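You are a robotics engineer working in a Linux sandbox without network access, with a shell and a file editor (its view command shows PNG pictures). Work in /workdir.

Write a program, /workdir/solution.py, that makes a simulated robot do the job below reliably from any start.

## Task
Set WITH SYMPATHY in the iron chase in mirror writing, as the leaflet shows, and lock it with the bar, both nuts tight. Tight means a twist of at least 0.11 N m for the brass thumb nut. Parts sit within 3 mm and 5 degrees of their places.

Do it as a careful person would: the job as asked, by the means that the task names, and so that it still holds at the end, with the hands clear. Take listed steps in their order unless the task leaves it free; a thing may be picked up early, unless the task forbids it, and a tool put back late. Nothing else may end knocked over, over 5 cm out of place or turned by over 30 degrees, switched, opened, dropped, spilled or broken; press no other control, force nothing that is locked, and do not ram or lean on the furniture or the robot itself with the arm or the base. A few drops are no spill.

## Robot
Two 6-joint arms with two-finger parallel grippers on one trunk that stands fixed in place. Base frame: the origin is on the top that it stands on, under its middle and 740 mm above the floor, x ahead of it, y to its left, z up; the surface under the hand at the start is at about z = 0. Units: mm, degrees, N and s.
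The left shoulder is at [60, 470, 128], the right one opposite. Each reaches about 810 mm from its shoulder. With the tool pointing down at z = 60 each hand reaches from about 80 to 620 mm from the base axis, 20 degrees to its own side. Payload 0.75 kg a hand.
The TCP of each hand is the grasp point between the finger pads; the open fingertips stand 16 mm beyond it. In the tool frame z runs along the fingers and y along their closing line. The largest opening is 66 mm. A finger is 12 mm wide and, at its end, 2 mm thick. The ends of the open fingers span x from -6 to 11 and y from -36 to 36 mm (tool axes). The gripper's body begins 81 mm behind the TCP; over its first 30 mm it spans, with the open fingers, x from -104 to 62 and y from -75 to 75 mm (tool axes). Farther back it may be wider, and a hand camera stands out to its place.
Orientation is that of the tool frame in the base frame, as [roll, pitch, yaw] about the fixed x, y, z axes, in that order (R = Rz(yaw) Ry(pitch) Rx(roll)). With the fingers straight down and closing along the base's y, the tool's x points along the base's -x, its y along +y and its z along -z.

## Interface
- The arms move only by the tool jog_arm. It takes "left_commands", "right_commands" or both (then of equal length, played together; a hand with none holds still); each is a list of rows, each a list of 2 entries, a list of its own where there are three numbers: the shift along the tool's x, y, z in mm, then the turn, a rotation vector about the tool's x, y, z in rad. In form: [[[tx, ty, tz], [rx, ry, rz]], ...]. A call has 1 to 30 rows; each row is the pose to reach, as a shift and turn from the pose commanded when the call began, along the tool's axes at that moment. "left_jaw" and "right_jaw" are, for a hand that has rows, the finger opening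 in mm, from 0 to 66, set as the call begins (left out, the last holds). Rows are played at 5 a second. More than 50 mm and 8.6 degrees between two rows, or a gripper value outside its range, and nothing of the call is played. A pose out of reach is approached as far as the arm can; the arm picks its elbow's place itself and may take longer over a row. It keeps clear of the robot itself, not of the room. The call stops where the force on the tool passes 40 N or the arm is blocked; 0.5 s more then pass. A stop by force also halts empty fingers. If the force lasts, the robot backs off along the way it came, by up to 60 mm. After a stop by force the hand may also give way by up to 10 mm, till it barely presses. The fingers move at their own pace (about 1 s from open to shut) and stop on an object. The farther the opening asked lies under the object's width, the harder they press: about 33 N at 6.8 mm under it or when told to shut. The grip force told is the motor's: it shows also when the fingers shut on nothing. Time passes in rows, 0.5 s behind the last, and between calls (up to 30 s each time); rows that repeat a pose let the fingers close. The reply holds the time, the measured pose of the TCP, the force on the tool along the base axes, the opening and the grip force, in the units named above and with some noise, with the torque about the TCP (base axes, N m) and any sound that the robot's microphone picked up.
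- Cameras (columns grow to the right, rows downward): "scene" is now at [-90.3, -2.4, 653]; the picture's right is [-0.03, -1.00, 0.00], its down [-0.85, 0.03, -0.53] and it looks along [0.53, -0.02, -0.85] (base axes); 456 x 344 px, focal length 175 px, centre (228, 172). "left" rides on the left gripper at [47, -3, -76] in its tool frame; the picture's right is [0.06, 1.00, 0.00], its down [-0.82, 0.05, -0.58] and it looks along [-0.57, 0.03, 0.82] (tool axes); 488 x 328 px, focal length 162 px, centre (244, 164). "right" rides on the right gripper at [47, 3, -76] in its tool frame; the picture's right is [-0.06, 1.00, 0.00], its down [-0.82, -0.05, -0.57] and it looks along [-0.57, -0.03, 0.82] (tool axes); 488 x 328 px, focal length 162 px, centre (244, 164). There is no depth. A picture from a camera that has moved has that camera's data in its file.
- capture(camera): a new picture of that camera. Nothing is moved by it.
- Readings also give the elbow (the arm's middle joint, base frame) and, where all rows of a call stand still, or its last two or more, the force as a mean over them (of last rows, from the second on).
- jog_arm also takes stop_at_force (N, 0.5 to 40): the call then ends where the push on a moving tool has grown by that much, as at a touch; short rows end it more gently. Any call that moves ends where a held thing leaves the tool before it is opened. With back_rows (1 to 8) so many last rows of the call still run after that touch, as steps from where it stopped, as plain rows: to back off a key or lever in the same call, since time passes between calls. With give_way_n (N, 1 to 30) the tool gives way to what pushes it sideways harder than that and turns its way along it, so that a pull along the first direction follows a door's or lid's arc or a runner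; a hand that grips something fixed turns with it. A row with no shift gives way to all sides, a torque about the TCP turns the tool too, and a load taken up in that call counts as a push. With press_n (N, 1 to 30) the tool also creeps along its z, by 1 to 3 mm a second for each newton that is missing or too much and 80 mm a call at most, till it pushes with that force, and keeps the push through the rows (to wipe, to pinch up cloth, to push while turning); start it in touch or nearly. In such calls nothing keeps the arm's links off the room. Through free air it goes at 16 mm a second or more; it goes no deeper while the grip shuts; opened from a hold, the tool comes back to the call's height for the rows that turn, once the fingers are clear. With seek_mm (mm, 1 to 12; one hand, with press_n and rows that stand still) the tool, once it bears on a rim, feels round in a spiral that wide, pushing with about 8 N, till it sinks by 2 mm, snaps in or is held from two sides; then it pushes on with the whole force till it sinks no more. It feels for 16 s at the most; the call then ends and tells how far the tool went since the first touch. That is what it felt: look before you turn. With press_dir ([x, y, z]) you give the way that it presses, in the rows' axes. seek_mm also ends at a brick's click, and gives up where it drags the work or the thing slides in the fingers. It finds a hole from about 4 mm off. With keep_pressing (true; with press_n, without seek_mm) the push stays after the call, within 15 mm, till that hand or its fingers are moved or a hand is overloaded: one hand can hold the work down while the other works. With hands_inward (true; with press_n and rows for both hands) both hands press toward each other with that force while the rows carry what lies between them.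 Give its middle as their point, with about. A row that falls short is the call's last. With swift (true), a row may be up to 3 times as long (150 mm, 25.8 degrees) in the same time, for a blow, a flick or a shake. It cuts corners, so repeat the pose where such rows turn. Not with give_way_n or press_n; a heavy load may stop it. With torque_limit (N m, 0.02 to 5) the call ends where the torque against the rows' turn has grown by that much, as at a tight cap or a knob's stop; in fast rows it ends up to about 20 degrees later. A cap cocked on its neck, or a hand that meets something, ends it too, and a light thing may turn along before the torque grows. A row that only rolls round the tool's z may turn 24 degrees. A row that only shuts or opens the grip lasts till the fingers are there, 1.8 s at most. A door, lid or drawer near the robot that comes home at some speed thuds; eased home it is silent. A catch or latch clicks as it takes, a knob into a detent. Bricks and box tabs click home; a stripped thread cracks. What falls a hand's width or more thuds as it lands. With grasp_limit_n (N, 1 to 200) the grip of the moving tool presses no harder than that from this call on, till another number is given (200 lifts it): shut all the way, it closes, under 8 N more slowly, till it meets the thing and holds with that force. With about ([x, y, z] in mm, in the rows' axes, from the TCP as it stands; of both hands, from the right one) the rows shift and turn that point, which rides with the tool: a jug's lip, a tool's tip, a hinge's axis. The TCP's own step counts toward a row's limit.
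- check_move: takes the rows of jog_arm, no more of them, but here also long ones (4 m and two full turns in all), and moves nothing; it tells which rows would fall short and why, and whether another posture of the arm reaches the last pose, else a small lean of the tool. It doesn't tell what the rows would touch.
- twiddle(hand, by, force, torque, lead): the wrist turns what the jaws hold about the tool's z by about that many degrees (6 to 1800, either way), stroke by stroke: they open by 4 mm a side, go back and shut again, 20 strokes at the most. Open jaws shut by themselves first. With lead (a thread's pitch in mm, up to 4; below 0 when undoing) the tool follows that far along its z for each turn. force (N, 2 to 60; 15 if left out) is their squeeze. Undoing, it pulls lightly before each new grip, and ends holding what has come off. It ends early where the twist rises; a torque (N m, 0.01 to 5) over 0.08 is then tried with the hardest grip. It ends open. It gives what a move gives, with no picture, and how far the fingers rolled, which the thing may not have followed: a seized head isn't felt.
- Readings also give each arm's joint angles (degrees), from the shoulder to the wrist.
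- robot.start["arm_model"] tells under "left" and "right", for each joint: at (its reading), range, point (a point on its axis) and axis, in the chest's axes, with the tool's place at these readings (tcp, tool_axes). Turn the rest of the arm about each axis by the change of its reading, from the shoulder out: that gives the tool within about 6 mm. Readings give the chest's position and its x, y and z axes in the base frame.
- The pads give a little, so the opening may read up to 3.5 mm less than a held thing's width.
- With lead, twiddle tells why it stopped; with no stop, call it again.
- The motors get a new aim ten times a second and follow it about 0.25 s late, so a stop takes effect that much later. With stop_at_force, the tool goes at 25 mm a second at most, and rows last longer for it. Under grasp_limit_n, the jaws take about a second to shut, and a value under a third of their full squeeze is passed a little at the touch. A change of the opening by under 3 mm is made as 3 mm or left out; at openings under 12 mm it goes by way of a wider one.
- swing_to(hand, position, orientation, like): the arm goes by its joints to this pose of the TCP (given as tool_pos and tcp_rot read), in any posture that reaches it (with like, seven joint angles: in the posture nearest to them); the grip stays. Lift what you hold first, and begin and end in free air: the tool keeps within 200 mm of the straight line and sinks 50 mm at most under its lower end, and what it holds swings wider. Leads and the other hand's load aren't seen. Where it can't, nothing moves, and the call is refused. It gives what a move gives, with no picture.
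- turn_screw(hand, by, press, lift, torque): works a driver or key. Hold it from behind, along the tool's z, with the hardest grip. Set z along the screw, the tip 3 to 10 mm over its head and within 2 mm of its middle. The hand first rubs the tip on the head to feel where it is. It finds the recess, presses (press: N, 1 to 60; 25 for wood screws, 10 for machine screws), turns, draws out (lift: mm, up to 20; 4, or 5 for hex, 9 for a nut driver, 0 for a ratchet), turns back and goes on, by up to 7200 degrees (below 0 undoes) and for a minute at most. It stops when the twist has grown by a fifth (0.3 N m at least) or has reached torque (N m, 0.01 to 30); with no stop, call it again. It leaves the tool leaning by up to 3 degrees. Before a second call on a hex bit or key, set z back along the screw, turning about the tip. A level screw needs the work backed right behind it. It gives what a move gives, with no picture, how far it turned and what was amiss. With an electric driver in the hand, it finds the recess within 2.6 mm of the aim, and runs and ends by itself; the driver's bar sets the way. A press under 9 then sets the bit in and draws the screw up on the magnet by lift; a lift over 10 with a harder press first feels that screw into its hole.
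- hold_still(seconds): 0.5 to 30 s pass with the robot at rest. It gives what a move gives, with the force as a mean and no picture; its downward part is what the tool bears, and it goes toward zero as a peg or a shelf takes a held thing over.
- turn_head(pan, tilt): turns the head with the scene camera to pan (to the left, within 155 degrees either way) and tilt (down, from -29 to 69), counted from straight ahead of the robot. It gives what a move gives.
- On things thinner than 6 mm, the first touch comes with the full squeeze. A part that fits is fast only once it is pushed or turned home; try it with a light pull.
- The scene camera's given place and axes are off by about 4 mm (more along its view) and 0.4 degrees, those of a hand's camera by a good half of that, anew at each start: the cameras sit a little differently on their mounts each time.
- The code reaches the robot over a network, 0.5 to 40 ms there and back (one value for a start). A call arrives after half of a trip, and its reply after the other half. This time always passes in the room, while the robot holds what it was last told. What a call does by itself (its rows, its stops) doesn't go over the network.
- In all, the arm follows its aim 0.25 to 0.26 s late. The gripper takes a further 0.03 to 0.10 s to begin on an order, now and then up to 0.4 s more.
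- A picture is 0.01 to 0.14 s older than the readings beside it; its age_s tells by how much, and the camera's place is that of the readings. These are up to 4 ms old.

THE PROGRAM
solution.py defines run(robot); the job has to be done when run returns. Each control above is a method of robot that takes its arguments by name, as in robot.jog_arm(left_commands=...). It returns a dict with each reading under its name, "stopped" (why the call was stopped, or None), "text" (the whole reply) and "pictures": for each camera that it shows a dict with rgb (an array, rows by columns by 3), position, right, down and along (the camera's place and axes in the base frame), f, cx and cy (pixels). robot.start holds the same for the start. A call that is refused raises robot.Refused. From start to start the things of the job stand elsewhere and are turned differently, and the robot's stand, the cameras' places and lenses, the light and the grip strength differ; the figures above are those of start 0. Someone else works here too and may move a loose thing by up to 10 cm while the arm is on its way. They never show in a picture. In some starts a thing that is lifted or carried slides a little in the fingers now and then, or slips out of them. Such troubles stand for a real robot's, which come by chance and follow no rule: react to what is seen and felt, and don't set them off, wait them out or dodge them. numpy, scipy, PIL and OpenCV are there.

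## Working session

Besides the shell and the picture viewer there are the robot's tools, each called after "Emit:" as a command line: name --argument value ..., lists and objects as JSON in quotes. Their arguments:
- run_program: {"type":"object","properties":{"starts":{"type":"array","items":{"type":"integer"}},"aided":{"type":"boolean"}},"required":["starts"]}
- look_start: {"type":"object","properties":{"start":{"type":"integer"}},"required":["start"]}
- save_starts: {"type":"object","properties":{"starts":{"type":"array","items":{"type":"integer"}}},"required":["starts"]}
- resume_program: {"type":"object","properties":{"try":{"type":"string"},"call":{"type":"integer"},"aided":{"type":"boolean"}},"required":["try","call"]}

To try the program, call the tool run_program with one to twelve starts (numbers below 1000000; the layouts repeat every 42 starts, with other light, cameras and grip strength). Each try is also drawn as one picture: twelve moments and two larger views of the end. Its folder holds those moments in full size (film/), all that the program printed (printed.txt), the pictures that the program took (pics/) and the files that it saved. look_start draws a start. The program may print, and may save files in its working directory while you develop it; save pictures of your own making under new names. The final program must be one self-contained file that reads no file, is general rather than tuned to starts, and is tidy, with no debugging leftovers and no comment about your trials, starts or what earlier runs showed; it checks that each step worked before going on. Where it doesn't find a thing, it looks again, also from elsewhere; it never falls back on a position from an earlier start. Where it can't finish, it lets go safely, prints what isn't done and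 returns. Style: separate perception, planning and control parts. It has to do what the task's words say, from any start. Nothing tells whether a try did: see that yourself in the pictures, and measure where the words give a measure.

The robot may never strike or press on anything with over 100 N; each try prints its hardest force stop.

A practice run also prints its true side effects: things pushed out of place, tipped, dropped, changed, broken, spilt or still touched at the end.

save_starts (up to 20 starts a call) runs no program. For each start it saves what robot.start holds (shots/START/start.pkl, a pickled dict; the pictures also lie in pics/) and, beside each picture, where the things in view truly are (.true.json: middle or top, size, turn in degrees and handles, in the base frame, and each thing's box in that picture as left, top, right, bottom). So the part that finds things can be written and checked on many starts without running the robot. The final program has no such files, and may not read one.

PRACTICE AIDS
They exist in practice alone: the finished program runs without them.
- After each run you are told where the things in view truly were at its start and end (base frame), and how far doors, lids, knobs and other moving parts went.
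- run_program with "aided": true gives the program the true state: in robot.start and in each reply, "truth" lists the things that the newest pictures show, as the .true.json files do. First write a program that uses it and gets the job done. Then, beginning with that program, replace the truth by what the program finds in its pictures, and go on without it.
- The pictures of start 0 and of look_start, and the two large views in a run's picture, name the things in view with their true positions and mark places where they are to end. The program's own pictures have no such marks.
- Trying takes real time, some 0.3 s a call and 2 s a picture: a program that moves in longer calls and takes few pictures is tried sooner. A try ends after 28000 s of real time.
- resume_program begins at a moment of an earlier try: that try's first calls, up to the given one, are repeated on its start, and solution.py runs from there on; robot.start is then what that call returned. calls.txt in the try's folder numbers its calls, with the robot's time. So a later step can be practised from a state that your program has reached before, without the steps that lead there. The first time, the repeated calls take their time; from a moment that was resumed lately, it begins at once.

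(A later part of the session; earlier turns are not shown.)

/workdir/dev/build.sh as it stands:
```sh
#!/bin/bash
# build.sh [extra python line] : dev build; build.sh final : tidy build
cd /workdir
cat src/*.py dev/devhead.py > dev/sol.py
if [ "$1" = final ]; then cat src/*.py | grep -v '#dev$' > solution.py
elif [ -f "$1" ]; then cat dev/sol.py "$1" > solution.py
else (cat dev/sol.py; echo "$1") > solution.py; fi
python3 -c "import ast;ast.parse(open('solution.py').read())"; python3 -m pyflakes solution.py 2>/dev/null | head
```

```bash
cd /workdir && cat src/30_camera.py
```

```text
# ======================================================================================================
# Perception: cameras and the mat
# ======================================================================================================

def reported_pose(picture):
    left, _, right = np.linalg.svd(np.array([picture['right'], picture['down'], picture['along']]).T)
    return pose(left @ right, picture['position'])


class View:
    """A picture with its camera's pose and lens (focal length and centre)."""

    def __init__(self, rgb, frame, lens):
        self.rgb, self.frame, self.lens = rgb, frame, np.array(lens, float)
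        smooth = cv2.GaussianBlur(rgb.astype(np.float32), (0, 0), 1.0) + 4
        red, green, blue = np.moveaxis(smooth, -1, 0)
        self.green = (green > 1.25 * red) & (green > 1.02 * blue) & (green > 25)
        self.pale = (smooth.min(-1) > 0.72 * smooth.max(-1)) & (green > 85)

    def rays(self, pixels):
        flat = (pixels - self.lens[1:]) / self.lens[0]
        return np.concatenate([flat, np.ones(flat.shape[:-1] + (1,))], -1)

    def on_level(self, pixels, height):
        rays = self.rays(pixels) @ self.frame[:3, :3].T
        reach = (height - self.frame[2, 3]) / np.minimum(rays[..., 2], -1e-3)
        return self.frame[:3, 3] + rays * reach[..., None]

    def project(self, points):
        local = (points - self.frame[:3, 3]) @ self.frame[:3, :3]
        return self.lens[1:] + self.lens[0] * local[..., :2] / np.maximum(local[..., 2:], 0.1)

    def colour_cast(self):
        """The gains of red, green and blue that give the mat its true colour; None without enough mat."""
        mat = self.rgb[::3, ::3][self.green[::3, ::3]] + 2.0
        return np.exp([-0.42, 0, -0.21]) / np.median(mat / mat[:, 1:2], axis=0) if len(mat) > 800 else None

    def classify(self, balance, mount, opening):
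        """Gives each pixel a colour class and a tone; it is hidden where the fingers are."""
        self.balance = balance
        smooth = (cv2.GaussianBlur(self.rgb.astype(np.float32), (0, 0), 0.8) + 2) * np.float32(balance)
        red, yellow = np.log(smooth[..., 0] / smooth[..., 1]), np.log(smooth[..., 1] / smooth[..., 2])
        warm = red + 0.12 * np.maximum(yellow, 0) > 0.1
        labels = np.where(red < -0.2, MAT, PLAIN).astype(np.uint8)
        corners = self.frame[:3, :3].T @ (np.c_[rectangle(*MAT_HALF - 3), [MAT_TOP] * 4] - self.frame[:3, 3]).T
        rays = self.rays(lattice(np.arange(0.0, labels.shape[1], 4), np.arange(0.0, labels.shape[0], 4)) + 2)
        over_mat = (rays @ np.cross(corners.T, np.roll(corners.T, -1, axis=0)).T > 0).all(1)
        over_mat = cv2.resize(np.uint8(over_mat).reshape(-1, labels.shape[0] // 4).T, labels.shape[::-1])
        labels[(labels == PLAIN) & (over_mat > 0)] = STEEL
        labels[warm] = WOOD
        labels[ndimage.binary_fill_holes(warm) & (red > -0.1) & (cv2.blur(np.float32(warm), (21, 21)) > 0.4)] = WOOD
        labels[(red > -0.15) & (yellow > np.interp(smooth[..., 1], (160, 215, 240), (0.68, 0.55, 0.17)))] = BRASS
        for side in (-1, 1):
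            outline = np.int32(self.project(apply(self.frame @ inverse(mount), finger_outline(opening, side))))
            cv2.fillPoly(labels, [outline], HIDDEN)
            cv2.polylines(labels, [outline], True, HIDDEN, 5)
        labels[:2] = labels[-2:] = labels[:, :2] = labels[:, -2:] = HIDDEN
        shine = np.log(smooth[..., 1] / np.median(np.r_[smooth[labels == MAT][::9, 1], 80]))
        self.labels = labels
        self.tones = np.float16(np.clip(np.where(labels == STEEL, shine / 0.5, yellow / 0.42), 0, 1))
        self.scenery = self.green = self.pale = None

    def outline(self, part):
        """The pixels within the outline of a part's corners."""
        hull = cv2.convexHull(np.int32(np.clip(self.project(part.corners), -2e3, 2e3)))
        return cv2.fillConvexPoly(np.zeros(self.labels.shape, np.uint8), hull, 1) > 0

    def labels_at(self, points, image=None):
        columns, rows = np.clip(self.project(points), 0, np.array(self.labels.shape[::-1]) - 1).astype(int).T
        return (self.labels if image is None else image)[rows, columns]


def mat_misfit(view, mats, stride):
    """For each mat pose (x, y, yaw): how many pixels are green beside that mat or pale upon it."""
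    rows, columns = np.mgrid[0:view.green.shape[0]:stride, 0:view.green.shape[1]:stride].reshape(2, -1)
    points = view.on_level(np.c_[columns, rows] + 0.5, MAT_TOP)
    near = np.linalg.norm(points - view.frame[:3, 3], axis=1) < 2.8 * view.frame[2, 3]
    green, pale = points[near & view.green[rows, columns]], points[near & view.pale[rows, columns]]

    def beyond(some, mat):
        return (np.abs((some[:, :2] - mat[:2]) @ rz(mat[2])[:2, :2]) - MAT_HALF).max(1, initial=-1e3)

    return np.array([(beyond(green, mat) > 1).sum() + (beyond(pale, mat) < -1).sum() for mat in mats])


def find_mat(picture):
    """The mat's frame in the robot's base frame, from a scene picture; None if it isn't in view."""
    view = View(picture['rgb'], reported_pose(picture), (picture['f'], picture['cx'], picture['cy']))
    solid = cv2.morphologyEx(view.green.astype(np.uint8), cv2.MORPH_OPEN, np.ones((3, 3), np.uint8))
    labels, count = ndimage.label(ndimage.binary_dilation(solid, iterations=4))
    if count == 0:
        return None
    rows, columns = np.nonzero(solid * (labels == np.bincount(labels[solid > 0]).argmax()))
    if len(rows) < 2500:
        return None
    points = view.on_level(np.c_[columns, rows] + 0.5, MAT_TOP)[:, :2]
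    corners = cv2.boxPoints(cv2.minAreaRect(points.astype(np.float32)))
    across = min(corners[1] - corners[0], corners[2] - corners[1], key=np.linalg.norm)
    mat = np.r_[corners.mean(0), np.arctan(across[1] / across[0])]
    for step in (32, 16, 8, 4, 2, 2, 1):
        choices = mat + lattice(*[(0, -1, 1)] * 3) * [step / 2, step, step / 800]
        mat = choices[mat_misfit(view, choices, 1).argmin()]
    return pose(rz(mat[2]), (mat[0], mat[1], 0))


def find_leaflet(picture, base):
    """A solid round the leaflet, which leans behind the mat; it is found by its print in a scene picture."""
    view = View(picture['rgb'], base @ reported_pose(picture), (picture['f'], picture['cx'], picture['cy']))
    (width, height), across = LEAFLET_SIZE, np.arange(-380.0, 381, 4)
    pixels = np.float32(view.project(apply(LEAFLET_FACE, lattice([0], across, np.arange(15.0, height, 4)))))
    grey = np.log(cv2.remap(view.rgb.max(-1), pixels.reshape(len(across), -1, 2), None, cv2.INTER_LINEAR) + 4.0)
    printed = ndimage.maximum_filter(np.abs(grey - ndimage.gaussian_filter1d(grey, 2.5, axis=0)), 7) > 0.06
    scores = np.convolve(printed.mean(1) - 0.4, np.ones(width // 4), 'valid')
    middles = across[width // 8:][:len(scores)][scores > scores.max() - 0.6]
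    half = np.array([60, (np.ptp(middles) + width) / 2, height / 2 + 20])
    return LEAFLET_FACE @ shift(half[0] - 12, (middles.min() + middles.max()) / 2, height / 2), half


class GridFit:
    """Finds a hand camera's pose from the lines printed on the mat."""

    def __init__(self, view):
        self.view = view
        grey = view.rgb.astype(np.float32) @ np.float32([0.3, 0.5, 0.2])
        grey = np.log(cv2.GaussianBlur(grey, (0, 0), 1.1) + 4)
        gx, gy = cv2.Sobel(grey, -1, 1, 0) / 8, cv2.Sobel(grey, -1, 0, 1) / 8
        xx, yy, xy = (cv2.Sobel(grey, -1, *order) / 4 for order in ((2, 0), (0, 2), (1, 1)))
        ridge = np.maximum(np.hypot((xx - yy) / 2, xy) - (xx + yy) / 2, 0)
        angle = np.arctan2(cv2.GaussianBlur(-xy * ridge, (0, 0), 2),
                           cv2.GaussianBlur((yy - xx) / 2 * ridge, (0, 0), 2)) / 2
        nx, ny = np.cos(angle), np.sin(angle)
        crest = -(xx * nx * nx + 2 * xy * nx * ny + yy * ny * ny)
        offset = (gx * nx + gy * ny) / np.maximum(crest, 1e-6)
        inner = cv2.erode(view.green.astype(np.uint8), np.ones((9, 9), np.uint8))
        crest = (crest * inner * (np.abs(offset) < 0.6))[2:-2, 2:-2]
        rows, columns = np.nonzero(crest > 0.004)
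        order = np.argsort(-crest[rows, columns])[:2000]
        self.weight = np.minimum(crest[rows, columns][order] / 0.03, 1)
        at = (rows[order] + 2, columns[order] + 2)
        self.pixels = np.c_[at[1] + offset[at] * nx[at], at[0] + offset[at] * ny[at]] + 0.5
        self.tangents = np.c_[ny[at], -nx[at]]

    def _marks(self):
        """Each mark's ray, the axis that its line crosses, its place on that axis and its weight."""
        view = self.view
        points = view.on_level(self.pixels, MAT_TOP)
        along = np.abs(unit(view.on_level(self.pixels + self.tangents, MAT_TOP) - points))
        axis = (along[:, 0] > along[:, 1]).astype(int)
        near = np.linalg.norm(points - view.frame[:3, 3], axis=1) < 3.2 * (view.frame[2, 3] - MAT_TOP)
        weight = self.weight * near * (along.max(1) > 0.93)
        return view.rays(self.pixels), axis, points[np.arange(len(axis)), axis], weight

    def search(self, angle, depth):
        """Turns and lifts the camera, within these bounds, till the marks fall on a regular grid."""
        frame = self.view.frame
        rays, axis, _, weight = self._marks()
        rays = unit(rays) @ frame[:3, :3].T
        used = np.nonzero((weight > 0) & (rays[:, 2] < -0.45))[0][:600]
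        rays, axis, weight = rays[used].astype(np.float32), axis[used], weight[used].astype(np.float32)
        height = frame[2, 3] - MAT_TOP
        count = int(np.ceil(angle / (np.clip(200 / height, 0.8, 1.4) * DEG)))
        turns = lattice(*[np.linspace(-angle, angle, 2 * count + 1)] * 3)
        turns = Rotation.from_rotvec(turns[np.linalg.norm(turns, axis=1) <= 1.2 * angle]).as_matrix()
        turned = rays @ turns.astype(np.float32).transpose(0, 2, 1)
        slope = np.where(axis == 0, turned[..., 0], turned[..., 1]) / -turned[..., 2]
        families = np.c_[weight * (axis == 0), weight * (axis == 1)]
        lifts = np.linspace(-depth, depth, 2 * int(np.ceil(depth / 4)) + 1)
        scores = []
        for lift in lifts:
            phase = slope * np.float32((height + lift) * 2 * np.pi / GRID_PITCH)
            scores.append(np.hypot(np.cos(phase) @ families, np.sin(phase) @ families).sum(1))
        i, j = np.unravel_index(np.argmax(scores), (len(lifts), len(turns)))
        self.view.frame = pose(turns[j] @ frame[:3, :3], frame[:3, 3] + lifts[i] * UP)

    def snap(self):
        """Slides the camera the shortest way that lays the marks on the grid's lines."""
        _, axis, place, weight = self._marks()
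        wave = -weight * np.exp(2j * np.pi * place / GRID_PITCH)
        slide = [-np.angle(wave[axis == k].sum()) * GRID_PITCH / (2 * np.pi) for k in (0, 1)]
        self.view.frame = shift(*slide) @ self.view.frame

    def refine(self, expected, covariance):
        """Fits the pose. Returns the number of marks that fit and their information on pose and lens."""
        view, prior = self.view, np.linalg.inv(covariance)
        for width in (2.5, 1.5, 1.0, 0.7, 0.5, 0.5):
            rays, axis, place, weight = self._marks()
            rotation, origin, each = view.frame[:3, :3], view.frame[:3, 3], np.arange(len(axis))
            normal = np.zeros_like(rays)
            normal[each, axis] = origin[2] - MAT_TOP
            normal[:, 2] = (np.floor(place / GRID_PITCH) + 0.5) * GRID_PITCH - origin[axis]
            local, outer = normal @ rotation, rays @ rotation.T
            scale = view.lens[0] / np.hypot(local[:, 0], local[:, 1])
            error = scale * (local * rays).sum(1)
            slopes = np.zeros((len(axis), 9))
            slopes[each, axis] = -outer[:, 2]
            slopes[:, 2] = outer[each, axis]
            slopes[:, 3:6] = np.cross(outer, normal)
            slopes[:, 6:] = -np.c_[(local[:, :2] * rays[:, :2]).sum(1), local[:, :2]] / view.lens[0]
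            slopes *= scale[:, None]
            trust = weight / (1 + (error / width) ** 2) ** 2 / 0.6 ** 2
            information = slopes.T @ (slopes * trust[:, None])
            pull = prior @ difference(expected, view.frame) - slopes[:, :6].T @ (trust * error)
            view.frame = nudged(view.frame, np.linalg.solve(information[:6, :6] + prior, pull))
        fitting = (weight > 0) & (np.abs(error) < 0.7)
        share = weight[fitting].sum() / max(weight.sum(), 1e-9)
        count = min((fitting & (axis == 0)).sum(), (fitting & (axis == 1)).sum()) if share > 0.5 else 0
        lens_pull = -slopes[:, 6:].T @ (trust * error)
        return count, information, lens_pull


class Calibration:
    """Learns from hand pictures where an arm's tool and camera truly are for given joint readings."""

    OFFSETS, GAINS, BASE, MOUNT, LENS = slice(0, 6), slice(6, 12), slice(12, 18), slice(18, 24), slice(24, 27)
    SPREAD = np.r_[np.array([1.2, 0.8, 0.8, 3, 2, 2.5]) * DEG, [0.003] * 6,
                   [8, 8, 2], np.array([0.25, 0.25, 0.4]) * DEG, [2.5] * 3, [0.25 * DEG] * 3, [1.2, 0.7, 0.7]]
    SCATTER = np.diag(np.r_[[0.4] * 3, [0.12 * DEG] * 3] ** 2)
    CELLS = lattice(*[np.arange(-2, 3) * GRID_PITCH] * 2)

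    def __init__(self, chain, base, mount, lens, posture):
        self.chain, self.posture = chain, posture
        self.given_base, self.given_mount, self.given_lens = base @ shift(*chain.shoulder), mount, np.array(lens)
        self.values = np.zeros(len(self.SPREAD))
        self.covariance = np.diag(self.SPREAD ** 2)
        self.sightings, self.finger_sightings, self.casts = [], [], []
        self.cell, self.cell_misfits = np.zeros(2), (self.CELLS ** 2).sum(1) / 60
        self._unpack()

    def _unpack(self):
        self.shoulder = nudged(self.given_base, self.values[self.BASE])
        self.base = self.shoulder @ shift(*-self.chain.shoulder)
        self.mount = nudged(self.given_mount, self.values[self.MOUNT])
        self.lens = self.given_lens + self.values[self.LENS]

    def _true_joints(self, joints):
        return joints + self.values[self.OFFSETS] + self.values[self.GAINS] * (joints - self.posture)

    def tool(self, joints):
        return self.base @ self.chain.forward(self._true_joints(joints))

    def joints(self, tool):
        """The readings at which the tool truly has this pose."""
        true, gains = self.chain.solve(inverse(self.base) @ tool), self.values[self.GAINS]
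        return (true - self.values[self.OFFSETS] + gains * self.posture) / (1 + gains)

    def _camera(self, joints):
        """The camera's pose, and how it and the lens change with each of the values."""
        tool, axes, pivots = self.chain.links(self._true_joints(joints))
        tool, axes, pivots = self.base @ tool, axes @ self.base[:3, :3].T, apply(self.base, pivots)
        camera = tool @ self.mount
        slopes = np.zeros((9, len(self.values)))
        slopes[:6, self.OFFSETS] = np.c_[np.cross(axes, camera[:3, 3] - pivots), axes].T
        slopes[:6, self.GAINS] = slopes[:6, self.OFFSETS] * (joints - self.posture)
        slopes[:6, self.BASE] = np.eye(6)
        slopes[:3, 15:18] = np.cross(np.eye(3), camera[:3, 3] - self.shoulder[:3, 3]).T
        slopes[:6, self.MOUNT] = np.kron(np.eye(2), tool[:3, :3])
        slopes[6:, self.LENS] = np.eye(3)
        return camera, slopes

    def _solve(self):
        information = np.diag(self.SPREAD ** -2)
        pull = -information @ self.values
        for joints, frame, lens, weight in self.sightings:
            camera, slopes = self._camera(joints)
            error = np.r_[difference(frame, camera), lens - self.lens]
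            weighted = slopes.T @ weight / (1 + error @ weight @ error / 40)
            information, pull = information + weighted @ slopes, pull + weighted @ error
        for fingers, weight in self.finger_sightings:
            seen = self.mount @ fingers
            slopes = np.zeros((6, len(self.values)))
            slopes[:, self.MOUNT] = np.eye(6)
            slopes[:3, 21:24] = np.cross(np.eye(3), seen[:3, 3] - self.mount[:3, 3]).T
            information = information + slopes.T @ weight @ slopes
            pull = pull + slopes.T @ weight @ difference(np.eye(4), seen)
        self.covariance = np.linalg.inv(information)
        self.values = self.values + self.covariance @ pull
        self._unpack()

    def _find_fingers(self, view, opening):
        """Learns how the camera sits on the hand from the outline of the empty fingers."""
        inside = View(view.rgb, self.mount, self.lens)
        inside.labels, inside.balance = np.full(view.rgb.shape[:2], PLAIN), np.ones(3)
        reaches = (2.5, 1.5) if self.finger_sightings else (14, 10, 6, 4, 2.5, 1.5)
        fingers = fit_edges(Part(fingers_shape(opening), np.eye(4)), [inside], [], reaches, [4] * 3 + [0.4 * DEG] * 3)
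        if fingers.match > 0.6:
            scatter = 0.3 * np.linalg.pinv(fingers.information) + np.diag([0.3] * 3 + [0.8 * DEG] * 3) ** 2
            self.finger_sightings.append((inverse(self.mount) @ fingers.frame, np.linalg.inv(scatter)))
            self._solve()

    def _choose_cell(self, view):
        """The grid looks the same from each of its cells; the mat's outline in the sightings tells them apart."""
        self.cell_misfits += mat_misfit(view, np.c_[self.cell - self.CELLS, np.zeros(len(self.CELLS))], 4)
        slide = self.CELLS[self.cell_misfits.argmin()] - self.cell
        self.cell += slide
        self.values[self.BASE][:2] += slide
        self._unpack()
        self.sightings = [(joints, shift(*slide) @ frame, *rest) for joints, frame, *rest in self.sightings]
        view.frame = shift(*slide) @ view.frame

    def _place(self, view, covariance, learn):
        """Corrects a view's pose by the mat's grid, unless too little of that is seen or it fits too badly."""
        spread, expected = np.sqrt(np.diag(covariance)), view.frame
        grid = GridFit(view)
        if len(grid.pixels) < 100:
            return
        if spread[3:].max() > 0.3 * DEG:
            grid.search(min(3.5 * spread[3:].max(), 8 * DEG), min(3.5 * spread[2], 24))
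        grid.snap()
        count, information, lens_pull = grid.refine(expected, 4 * covariance)
        error = difference(view.frame, expected)
        if count < 40 or error @ np.linalg.solve(covariance, error) > 70:
            view.frame = expected
        elif learn and count >= 100 and len(self.sightings) < 45:
            measured = np.linalg.inv(information + np.diag([1e-3] * 6 + [0.02] * 3))
            step = measured[:, 6:] @ lens_pull
            measured[:6, :6] += self.SCATTER
            weight = np.linalg.inv(measured)
            self.sightings.append((view.joints, nudged(view.frame, step), view.lens + step[6:], weight))
            if len(self.sightings) < 12:
                self._choose_cell(view)
            for _ in range(6 if len(self.sightings) < 6 else 1):
                self._solve()

    def locate(self, picture, opening, learn=True):
        """Makes a labelled view of a hand picture, placed by the mat's grid where enough of that is seen."""
        view = View(picture['rgb'], None, self.lens)
        view.calibration, view.picture, view.opening = self, picture, opening
        if learn and opening > 45 and len(self.finger_sightings) < 12:
            self._find_fingers(view, opening)
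        view.joints = self.chain.solve(reported_pose(picture) @ inverse(self.given_mount))
        view.frame, slopes = self._camera(view.joints)
        count = len(self.sightings)  #dev
        self._place(view, (slopes @ self.covariance @ slopes.T)[:6, :6] + 2 * self.SCATTER, learn)
        view.located = not np.allclose(view.frame, self._camera(view.joints)[0]) or count < len(self.sightings)  #dev
        self.casts += [cast for cast in [view.colour_cast()] if cast is not None]
        view.classify(np.median(self.casts or [np.ones(3)], axis=0), self.mount, opening)
        return view
```

```bash
cd /workdir && sed -n 286,445p src/80_job.py
```

```text
            raise Trouble('the strip lies on another face than it seemed to')
        held = inverse(arm.tool()) @ part.frame
        held = nudged(held, np.r_[0, -held[1, 3], 0, np.cross(held[:3, :3] @ grasp.hold[:3, 1], (0, 1, 0))])
        arm.load, arm.held, part.views = part, held, []
        self.scout.back_off(arm)

    def check_load(self, arm):
        """Measures in a new picture how the part sits in the fingers. Returns the view."""
        KIND[0] = 'held'  #dev
        view, part = arm.look(), arm.load
        tool = arm.tool()
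        tries = [fit_edges(part.guess(), [view], [], (4, 2.5, 1.5), (1, 0.3, 1.2, 0.01, 0.1, 0.015), tool[:3, :3])]
        for x, z, pitch in lattice((0, -4, 4), (0, 5), (0, -0.25, 0.25)) if tries[0].match < 0.62 else ():
            slip = np.array([x, 0, z, 0, pitch * (part.shape.half.max() < 30), 0])
            start = Part(part.shape, tool @ nudged(arm.held, slip))
            tries.append(fit_edges(start, [view], [], (7, 4, 2.5, 1.5), (3, 0.3, 3, 0.01, 0.2, 0.015), tool[:3, :3]))
        best = max(tries, key=lambda found: found.gain + 3 * (found is tries[0]))
        say('    held', f'm{best.match:.2f} n{best.support:.0f}', tries.index(best), difference(inverse(tool) @ best.frame, arm.held) * DD, arm.opening)  #dev
        if best.match < 0.4:
            raise Trouble(f'the {part.shape.name} is not seen in the fingers')
        part.frame, arm.held = best.frame, inverse(tool) @ best.frame
        return view

    def let_go(self, arm, aside=()):
        part = arm.load
        part.frame, part.flat = arm.tool() @ arm.held, False
        arm.load = None
        arm.set_jaw(arm.opening + release_room(part.shape))
        if len(aside):
            arm.reach(shift(*aside) @ arm.tool(), 4, free=False)
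        self.scout.back_off(arm)

    def check_rest(self, arm, part, expected):
        KIND[0] = 'rest'  #dev
        view = arm.look()
        if within(part, self.bench.chase):
            self.scout.check_chase(view)
        self.scout.find_again(part, view, expected)

    def lay_down(self, arm, target, rest):
        """Lays the load on the mat. A long part that is to roll over is stood on its edge and pushed on by a finger."""
        part, rolls = arm.load, arm.load.shape in (STRIP, BAR) and lean(target) > 30 * DEG
        self.scout.travel(arm, shift(z=55) @ target @ inverse(arm.held))
        with contextlib.suppress(Trouble):
            self.check_load(arm)
        goal = shift(z=-4 if rolls else 1) @ target @ inverse(arm.held)
        if not self.planner.is_clear(shift(z=6) @ goal, arm.opening, part):
            raise Trouble(f'the {part.shape.name} has turned in the fingers')
        arm.reach(shift(z=14) @ goal)
        with contextlib.suppress(Trouble):
            arm.creep(goal)
        rep(arm, '    down', goal)  #dev
        if arm.miss(goal) > 10:
            raise Trouble(f'the {part.shape.name} could not be laid down')
        self.let_go(arm, 2 * (rest - target)[:2, 3] if rolls else ())
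        self.check_rest(arm, part, rest)

    def _tool(self, arm, target, x, y, z, roll=0.0):
        """The tool's pose that has the load so far from a target, in the chase's axes."""
        return self.bench.chase.frame @ nudged(target, np.array([x, y, z, roll, 0, 0])) @ inverse(arm.held)

    def _aim(self, arm):
        if not self.scout.check_chase(self.check_load(arm)):
            raise Trouble('the chase is not where it was')

    def _bring(self, arm, target, *offset, limit=6.0):
        """Creeps with the load to an offset from a target, within a limit. Returns the offset that it has got to."""
        goal = self._tool(arm, target, *offset)
        arm.creep(goal, 4)
        rep(arm, '    bring' + str(np.round(offset[:3], 1)), goal)  #dev
        if arm.miss(goal, 3) > limit:
            raise Trouble(f'the {arm.load.shape.name} met something on its way')
        return difference(inverse(self.bench.chase.frame) @ arm.tool() @ arm.held, target)[:3]

    def set_block(self, arm, index, target):
        """Lowers a block beside its place, slides it against the back and its neighbour, and eases off.

        The narrow I would topple under the push along the row, so the next block slides it home."""
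        neighbour = index > 0 and SLOTS[index - 1].shape is not STRIP
        gap = max(self.strays(self.filled[index - 1], index - 1)[1][1], 0) if neighbour else 0
        self.scout.travel(arm, self._tool(arm, target, -4, gap + 4, 45))
        self._aim(arm)
        arm.reach(self._tool(arm, target, -4, gap + 4, 28), 12)
        if SLOTS[index].spare < 10:
            self._close_row(arm, target, gap)
        else:
            self._bring(arm, target, -4, gap + 4, 1.5, limit=3)
            self._bring(arm, target, 1.2, gap + 3, 1.2)
            if arm.load.shape is not BLOCKS['I']:
                y = self._bring(arm, target, 1.2, -2.2, 1.5)[1]
                self._bring(arm, target, 1.2, y + 0.8, 1.5)
        self.let_go(arm)

    def _close_row(self, arm, target, gap):
        """Packs a row with its last block held above the chase's wall, then lowers that along its neighbour."""
        for ease in (-0.6, 0.4, -1.3, 1):
            self._bring(arm, target, -2.5, gap + 3, 16, limit=3.5)
            y = self._bring(arm, target, -2.5, -2, 15.5)[1]
            if self._bring(arm, target, -2.5, y + ease, 5.5, limit=NEVER)[2] < 10.2:
                self._bring(arm, target, -2.5, y + 0.6, 1.5, limit=3.5)
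                return self._bring(arm, target, 1.2, y + 0.6, 1.5)
            self._bring(arm, target, -2.5, y + 1, 27, limit=NEVER)
            self._aim(arm)
        raise Trouble(f'the {arm.load.shape.name} does not fit in its row')

    def set_strip(self, arm, index, target):
        """Dips one end of a strip in, touches the wall with it, and lays the strip a finger's room from the type."""
        back = min(SLOTS[index].spare - 1.3, 15)
        entry = -back + 2.5 * (back < 15)
        self.scout.travel(arm, self._tool(arm, target, entry, 6, 45))
        self._aim(arm)
        arm.reach(self._tool(arm, target, entry, 6, 32, DIP), 12)
        for side in (1, -1):
            for x, z in ((entry, 18.5), (-back, 17), (-back, 12)):
                self._bring(arm, target, x, side * 6, z, side * DIP)
            reached = NEVER
            for y in (-0.3, -2.6, -4.9, -7):
                before = reached
                reached = side * self._bring(arm, target, -back, side * y, 12, side * DIP, limit=NEVER)[1]
                if before - reached < 1.2:
                    break
            if self._bring(arm, target, -back, side * (reached + 0.4), 3, limit=NEVER)[2] < 8:
                return self.let_go(arm)
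        raise Trouble('the strip does not go down')

    def push_strip(self, part, index):
        """Pushes a strip that lies in the chase up to the type, which packs the row."""
        choice = self.planner.push(SLOTS[index])
        if choice is None:
            raise Trouble('the strip is out of reach')
        arm, tool = choice[0], inverse(self.bench.chase.frame) @ choice[1]
        self.scout.travel(arm, backed_off(self.bench.chase.frame @ shift(-15) @ tool), PUSH_OPENING)
        earlier = part.views[-1:]
        self.check_rest(arm, part, part.frame)
        if self.offset(part, index)[0] < -3.5:
            self.bench.prop_up(part, earlier + part.views)
        if part not in self.bench.parts or not self.is_placed(part, index):
            raise Trouble('the strip does not lie flat in the chase')
        chase, behind = self.bench.chase.frame, self.offset(part, index)[0] - 7
        arm.reach(chase @ shift(behind, 0, 16) @ tool)
        for ahead in (behind, 5.5, -5):
            arm.creep(chase @ shift(ahead) @ tool)
            rep(arm, '    push', chase @ tool)  #dev
        self.scout.back_off(arm)
        self.check_rest(arm, part, chase @ SLOTS[index].frame)
        if part in self.bench.parts and self.is_packed(part, index):
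            self.mark_set(part, index)

    def _peck(self, arm, target, aside, above, holes):
        """Lowers the load onto the studs' tops, harder if it seems to give. True if they have gone into its holes."""
        feet = np.array([(0, y, -arm.load.shape.half[2]) for y in holes])
        for push in (5, 8):
            arm.creep(self._tool(arm, target, *aside, above - push), 2)
            rep(arm, '    peck', self._tool(arm, target, *aside, above))  #dev
            self._aim(arm)
            depth = STUD_TOP - apply(inverse(self.bench.chase.frame) @ arm.load.frame, feet)[:, 2].max()
            say('    holes', (apply(inverse(self.bench.chase.frame) @ arm.load.frame, feet) - (STUD_X, 0, STUD_TOP)).ravel())  #dev
            if not 1.6 < depth < 3:
                break
        return depth > 2.6
```

```bash
cd /workdir && grep -n "leaflet\|def level" -A3 src/40_parts.py src/60_plan.py src/20_shapes.py src/10_geometry.py | head -80; sed -n 1,60p src/10_geometry.py
```

```text
src/40_parts.py:263:        self.parts, self.leaflet = [], None
src/40_parts.py-264-
src/40_parts.py-265-    def of(self, shape):
src/40_parts.py-266-        return [part for part in self.parts if part.shape is shape]
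--
src/40_parts.py:289:    def level(self, places, chase=True):
src/40_parts.py-290-        """The height of the table, the mat or the chase's floor at these places."""
src/40_parts.py-291-        height = MAT_TOP * (np.abs(places[..., :2]) < MAT_HALF + 1).all(-1)
src/40_parts.py-292-        for part in self.of(CHASE) * chase:
--
src/40_parts.py:451:        cells[(np.abs(apply(inverse(self.leaflet[0]), places + 12 * UP)) < self.leaflet[1]).all(1)] = 0
src/40_parts.py-452-        for part in self.loose:
src/40_parts.py-453-            cells[covered(places, part, 5)] = 0
src/40_parts.py-454-        return np.float32(cells)
--
src/20_shapes.py:240:    """The parts' places in the chase in the leaflet's order, with the room left beside each."""
src/20_shapes.py-241-    slots, x, depth, width = [], CHASE_BACK, BLOCK_DEPTH + ROUNDING, 2 * (STRIP_HALF[0] + ROUNDING)
src/20_shapes.py-242-    for row in ROWS:
src/20_shapes.py-243-        y = -CHASE_SIDE
"""Sets WITH SYMPATHY in the iron chase in mirror writing and locks it with the bar and both nuts.

All places are in the mat's frame: origin on the table under the mat's middle, x away from the robot,
z up; lengths in mm, angles in rad. The file has four parts: shapes, perception, planning and control.
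"""
import collections
import contextlib
import copy
import functools
import itertools

import cv2
import numpy as np
from scipy import ndimage
from scipy.spatial.transform import Rotation

DEG = np.pi / 180
UP = np.array([0.0, 0.0, 1.0])


# ======================================================================================================
# Shapes
# ======================================================================================================

def rx(a):
    c, s = np.cos(a), np.sin(a)
    return np.array([[1, 0, 0], [0, c, -s], [0, s, c]])


def ry(a):
    c, s = np.cos(a), np.sin(a)
    return np.array([[c, 0, s], [0, 1, 0], [-s, 0, c]])


def rz(a):
    c, s = np.cos(a), np.sin(a)
    return np.array([[c, -s, 0], [s, c, 0], [0, 0, 1]])


def turn(vector):
    return cv2.Rodrigues(np.array(vector, float))[0]


def turn_vector(rotation):
    return Rotation.from_matrix(rotation).as_rotvec()


def pose(rotation=None, position=(0, 0, 0)):
    result = np.eye(4)
    if rotation is not None:
        result[:3, :3] = rotation
    result[:3, 3] = position
    return result


def shift(x=0.0, y=0.0, z=0.0):
    return pose(position=(x, y, z))


def inverse(frame):
```

```bash
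cd /workdir && dev/build.sh
```

```text
(no output)
```

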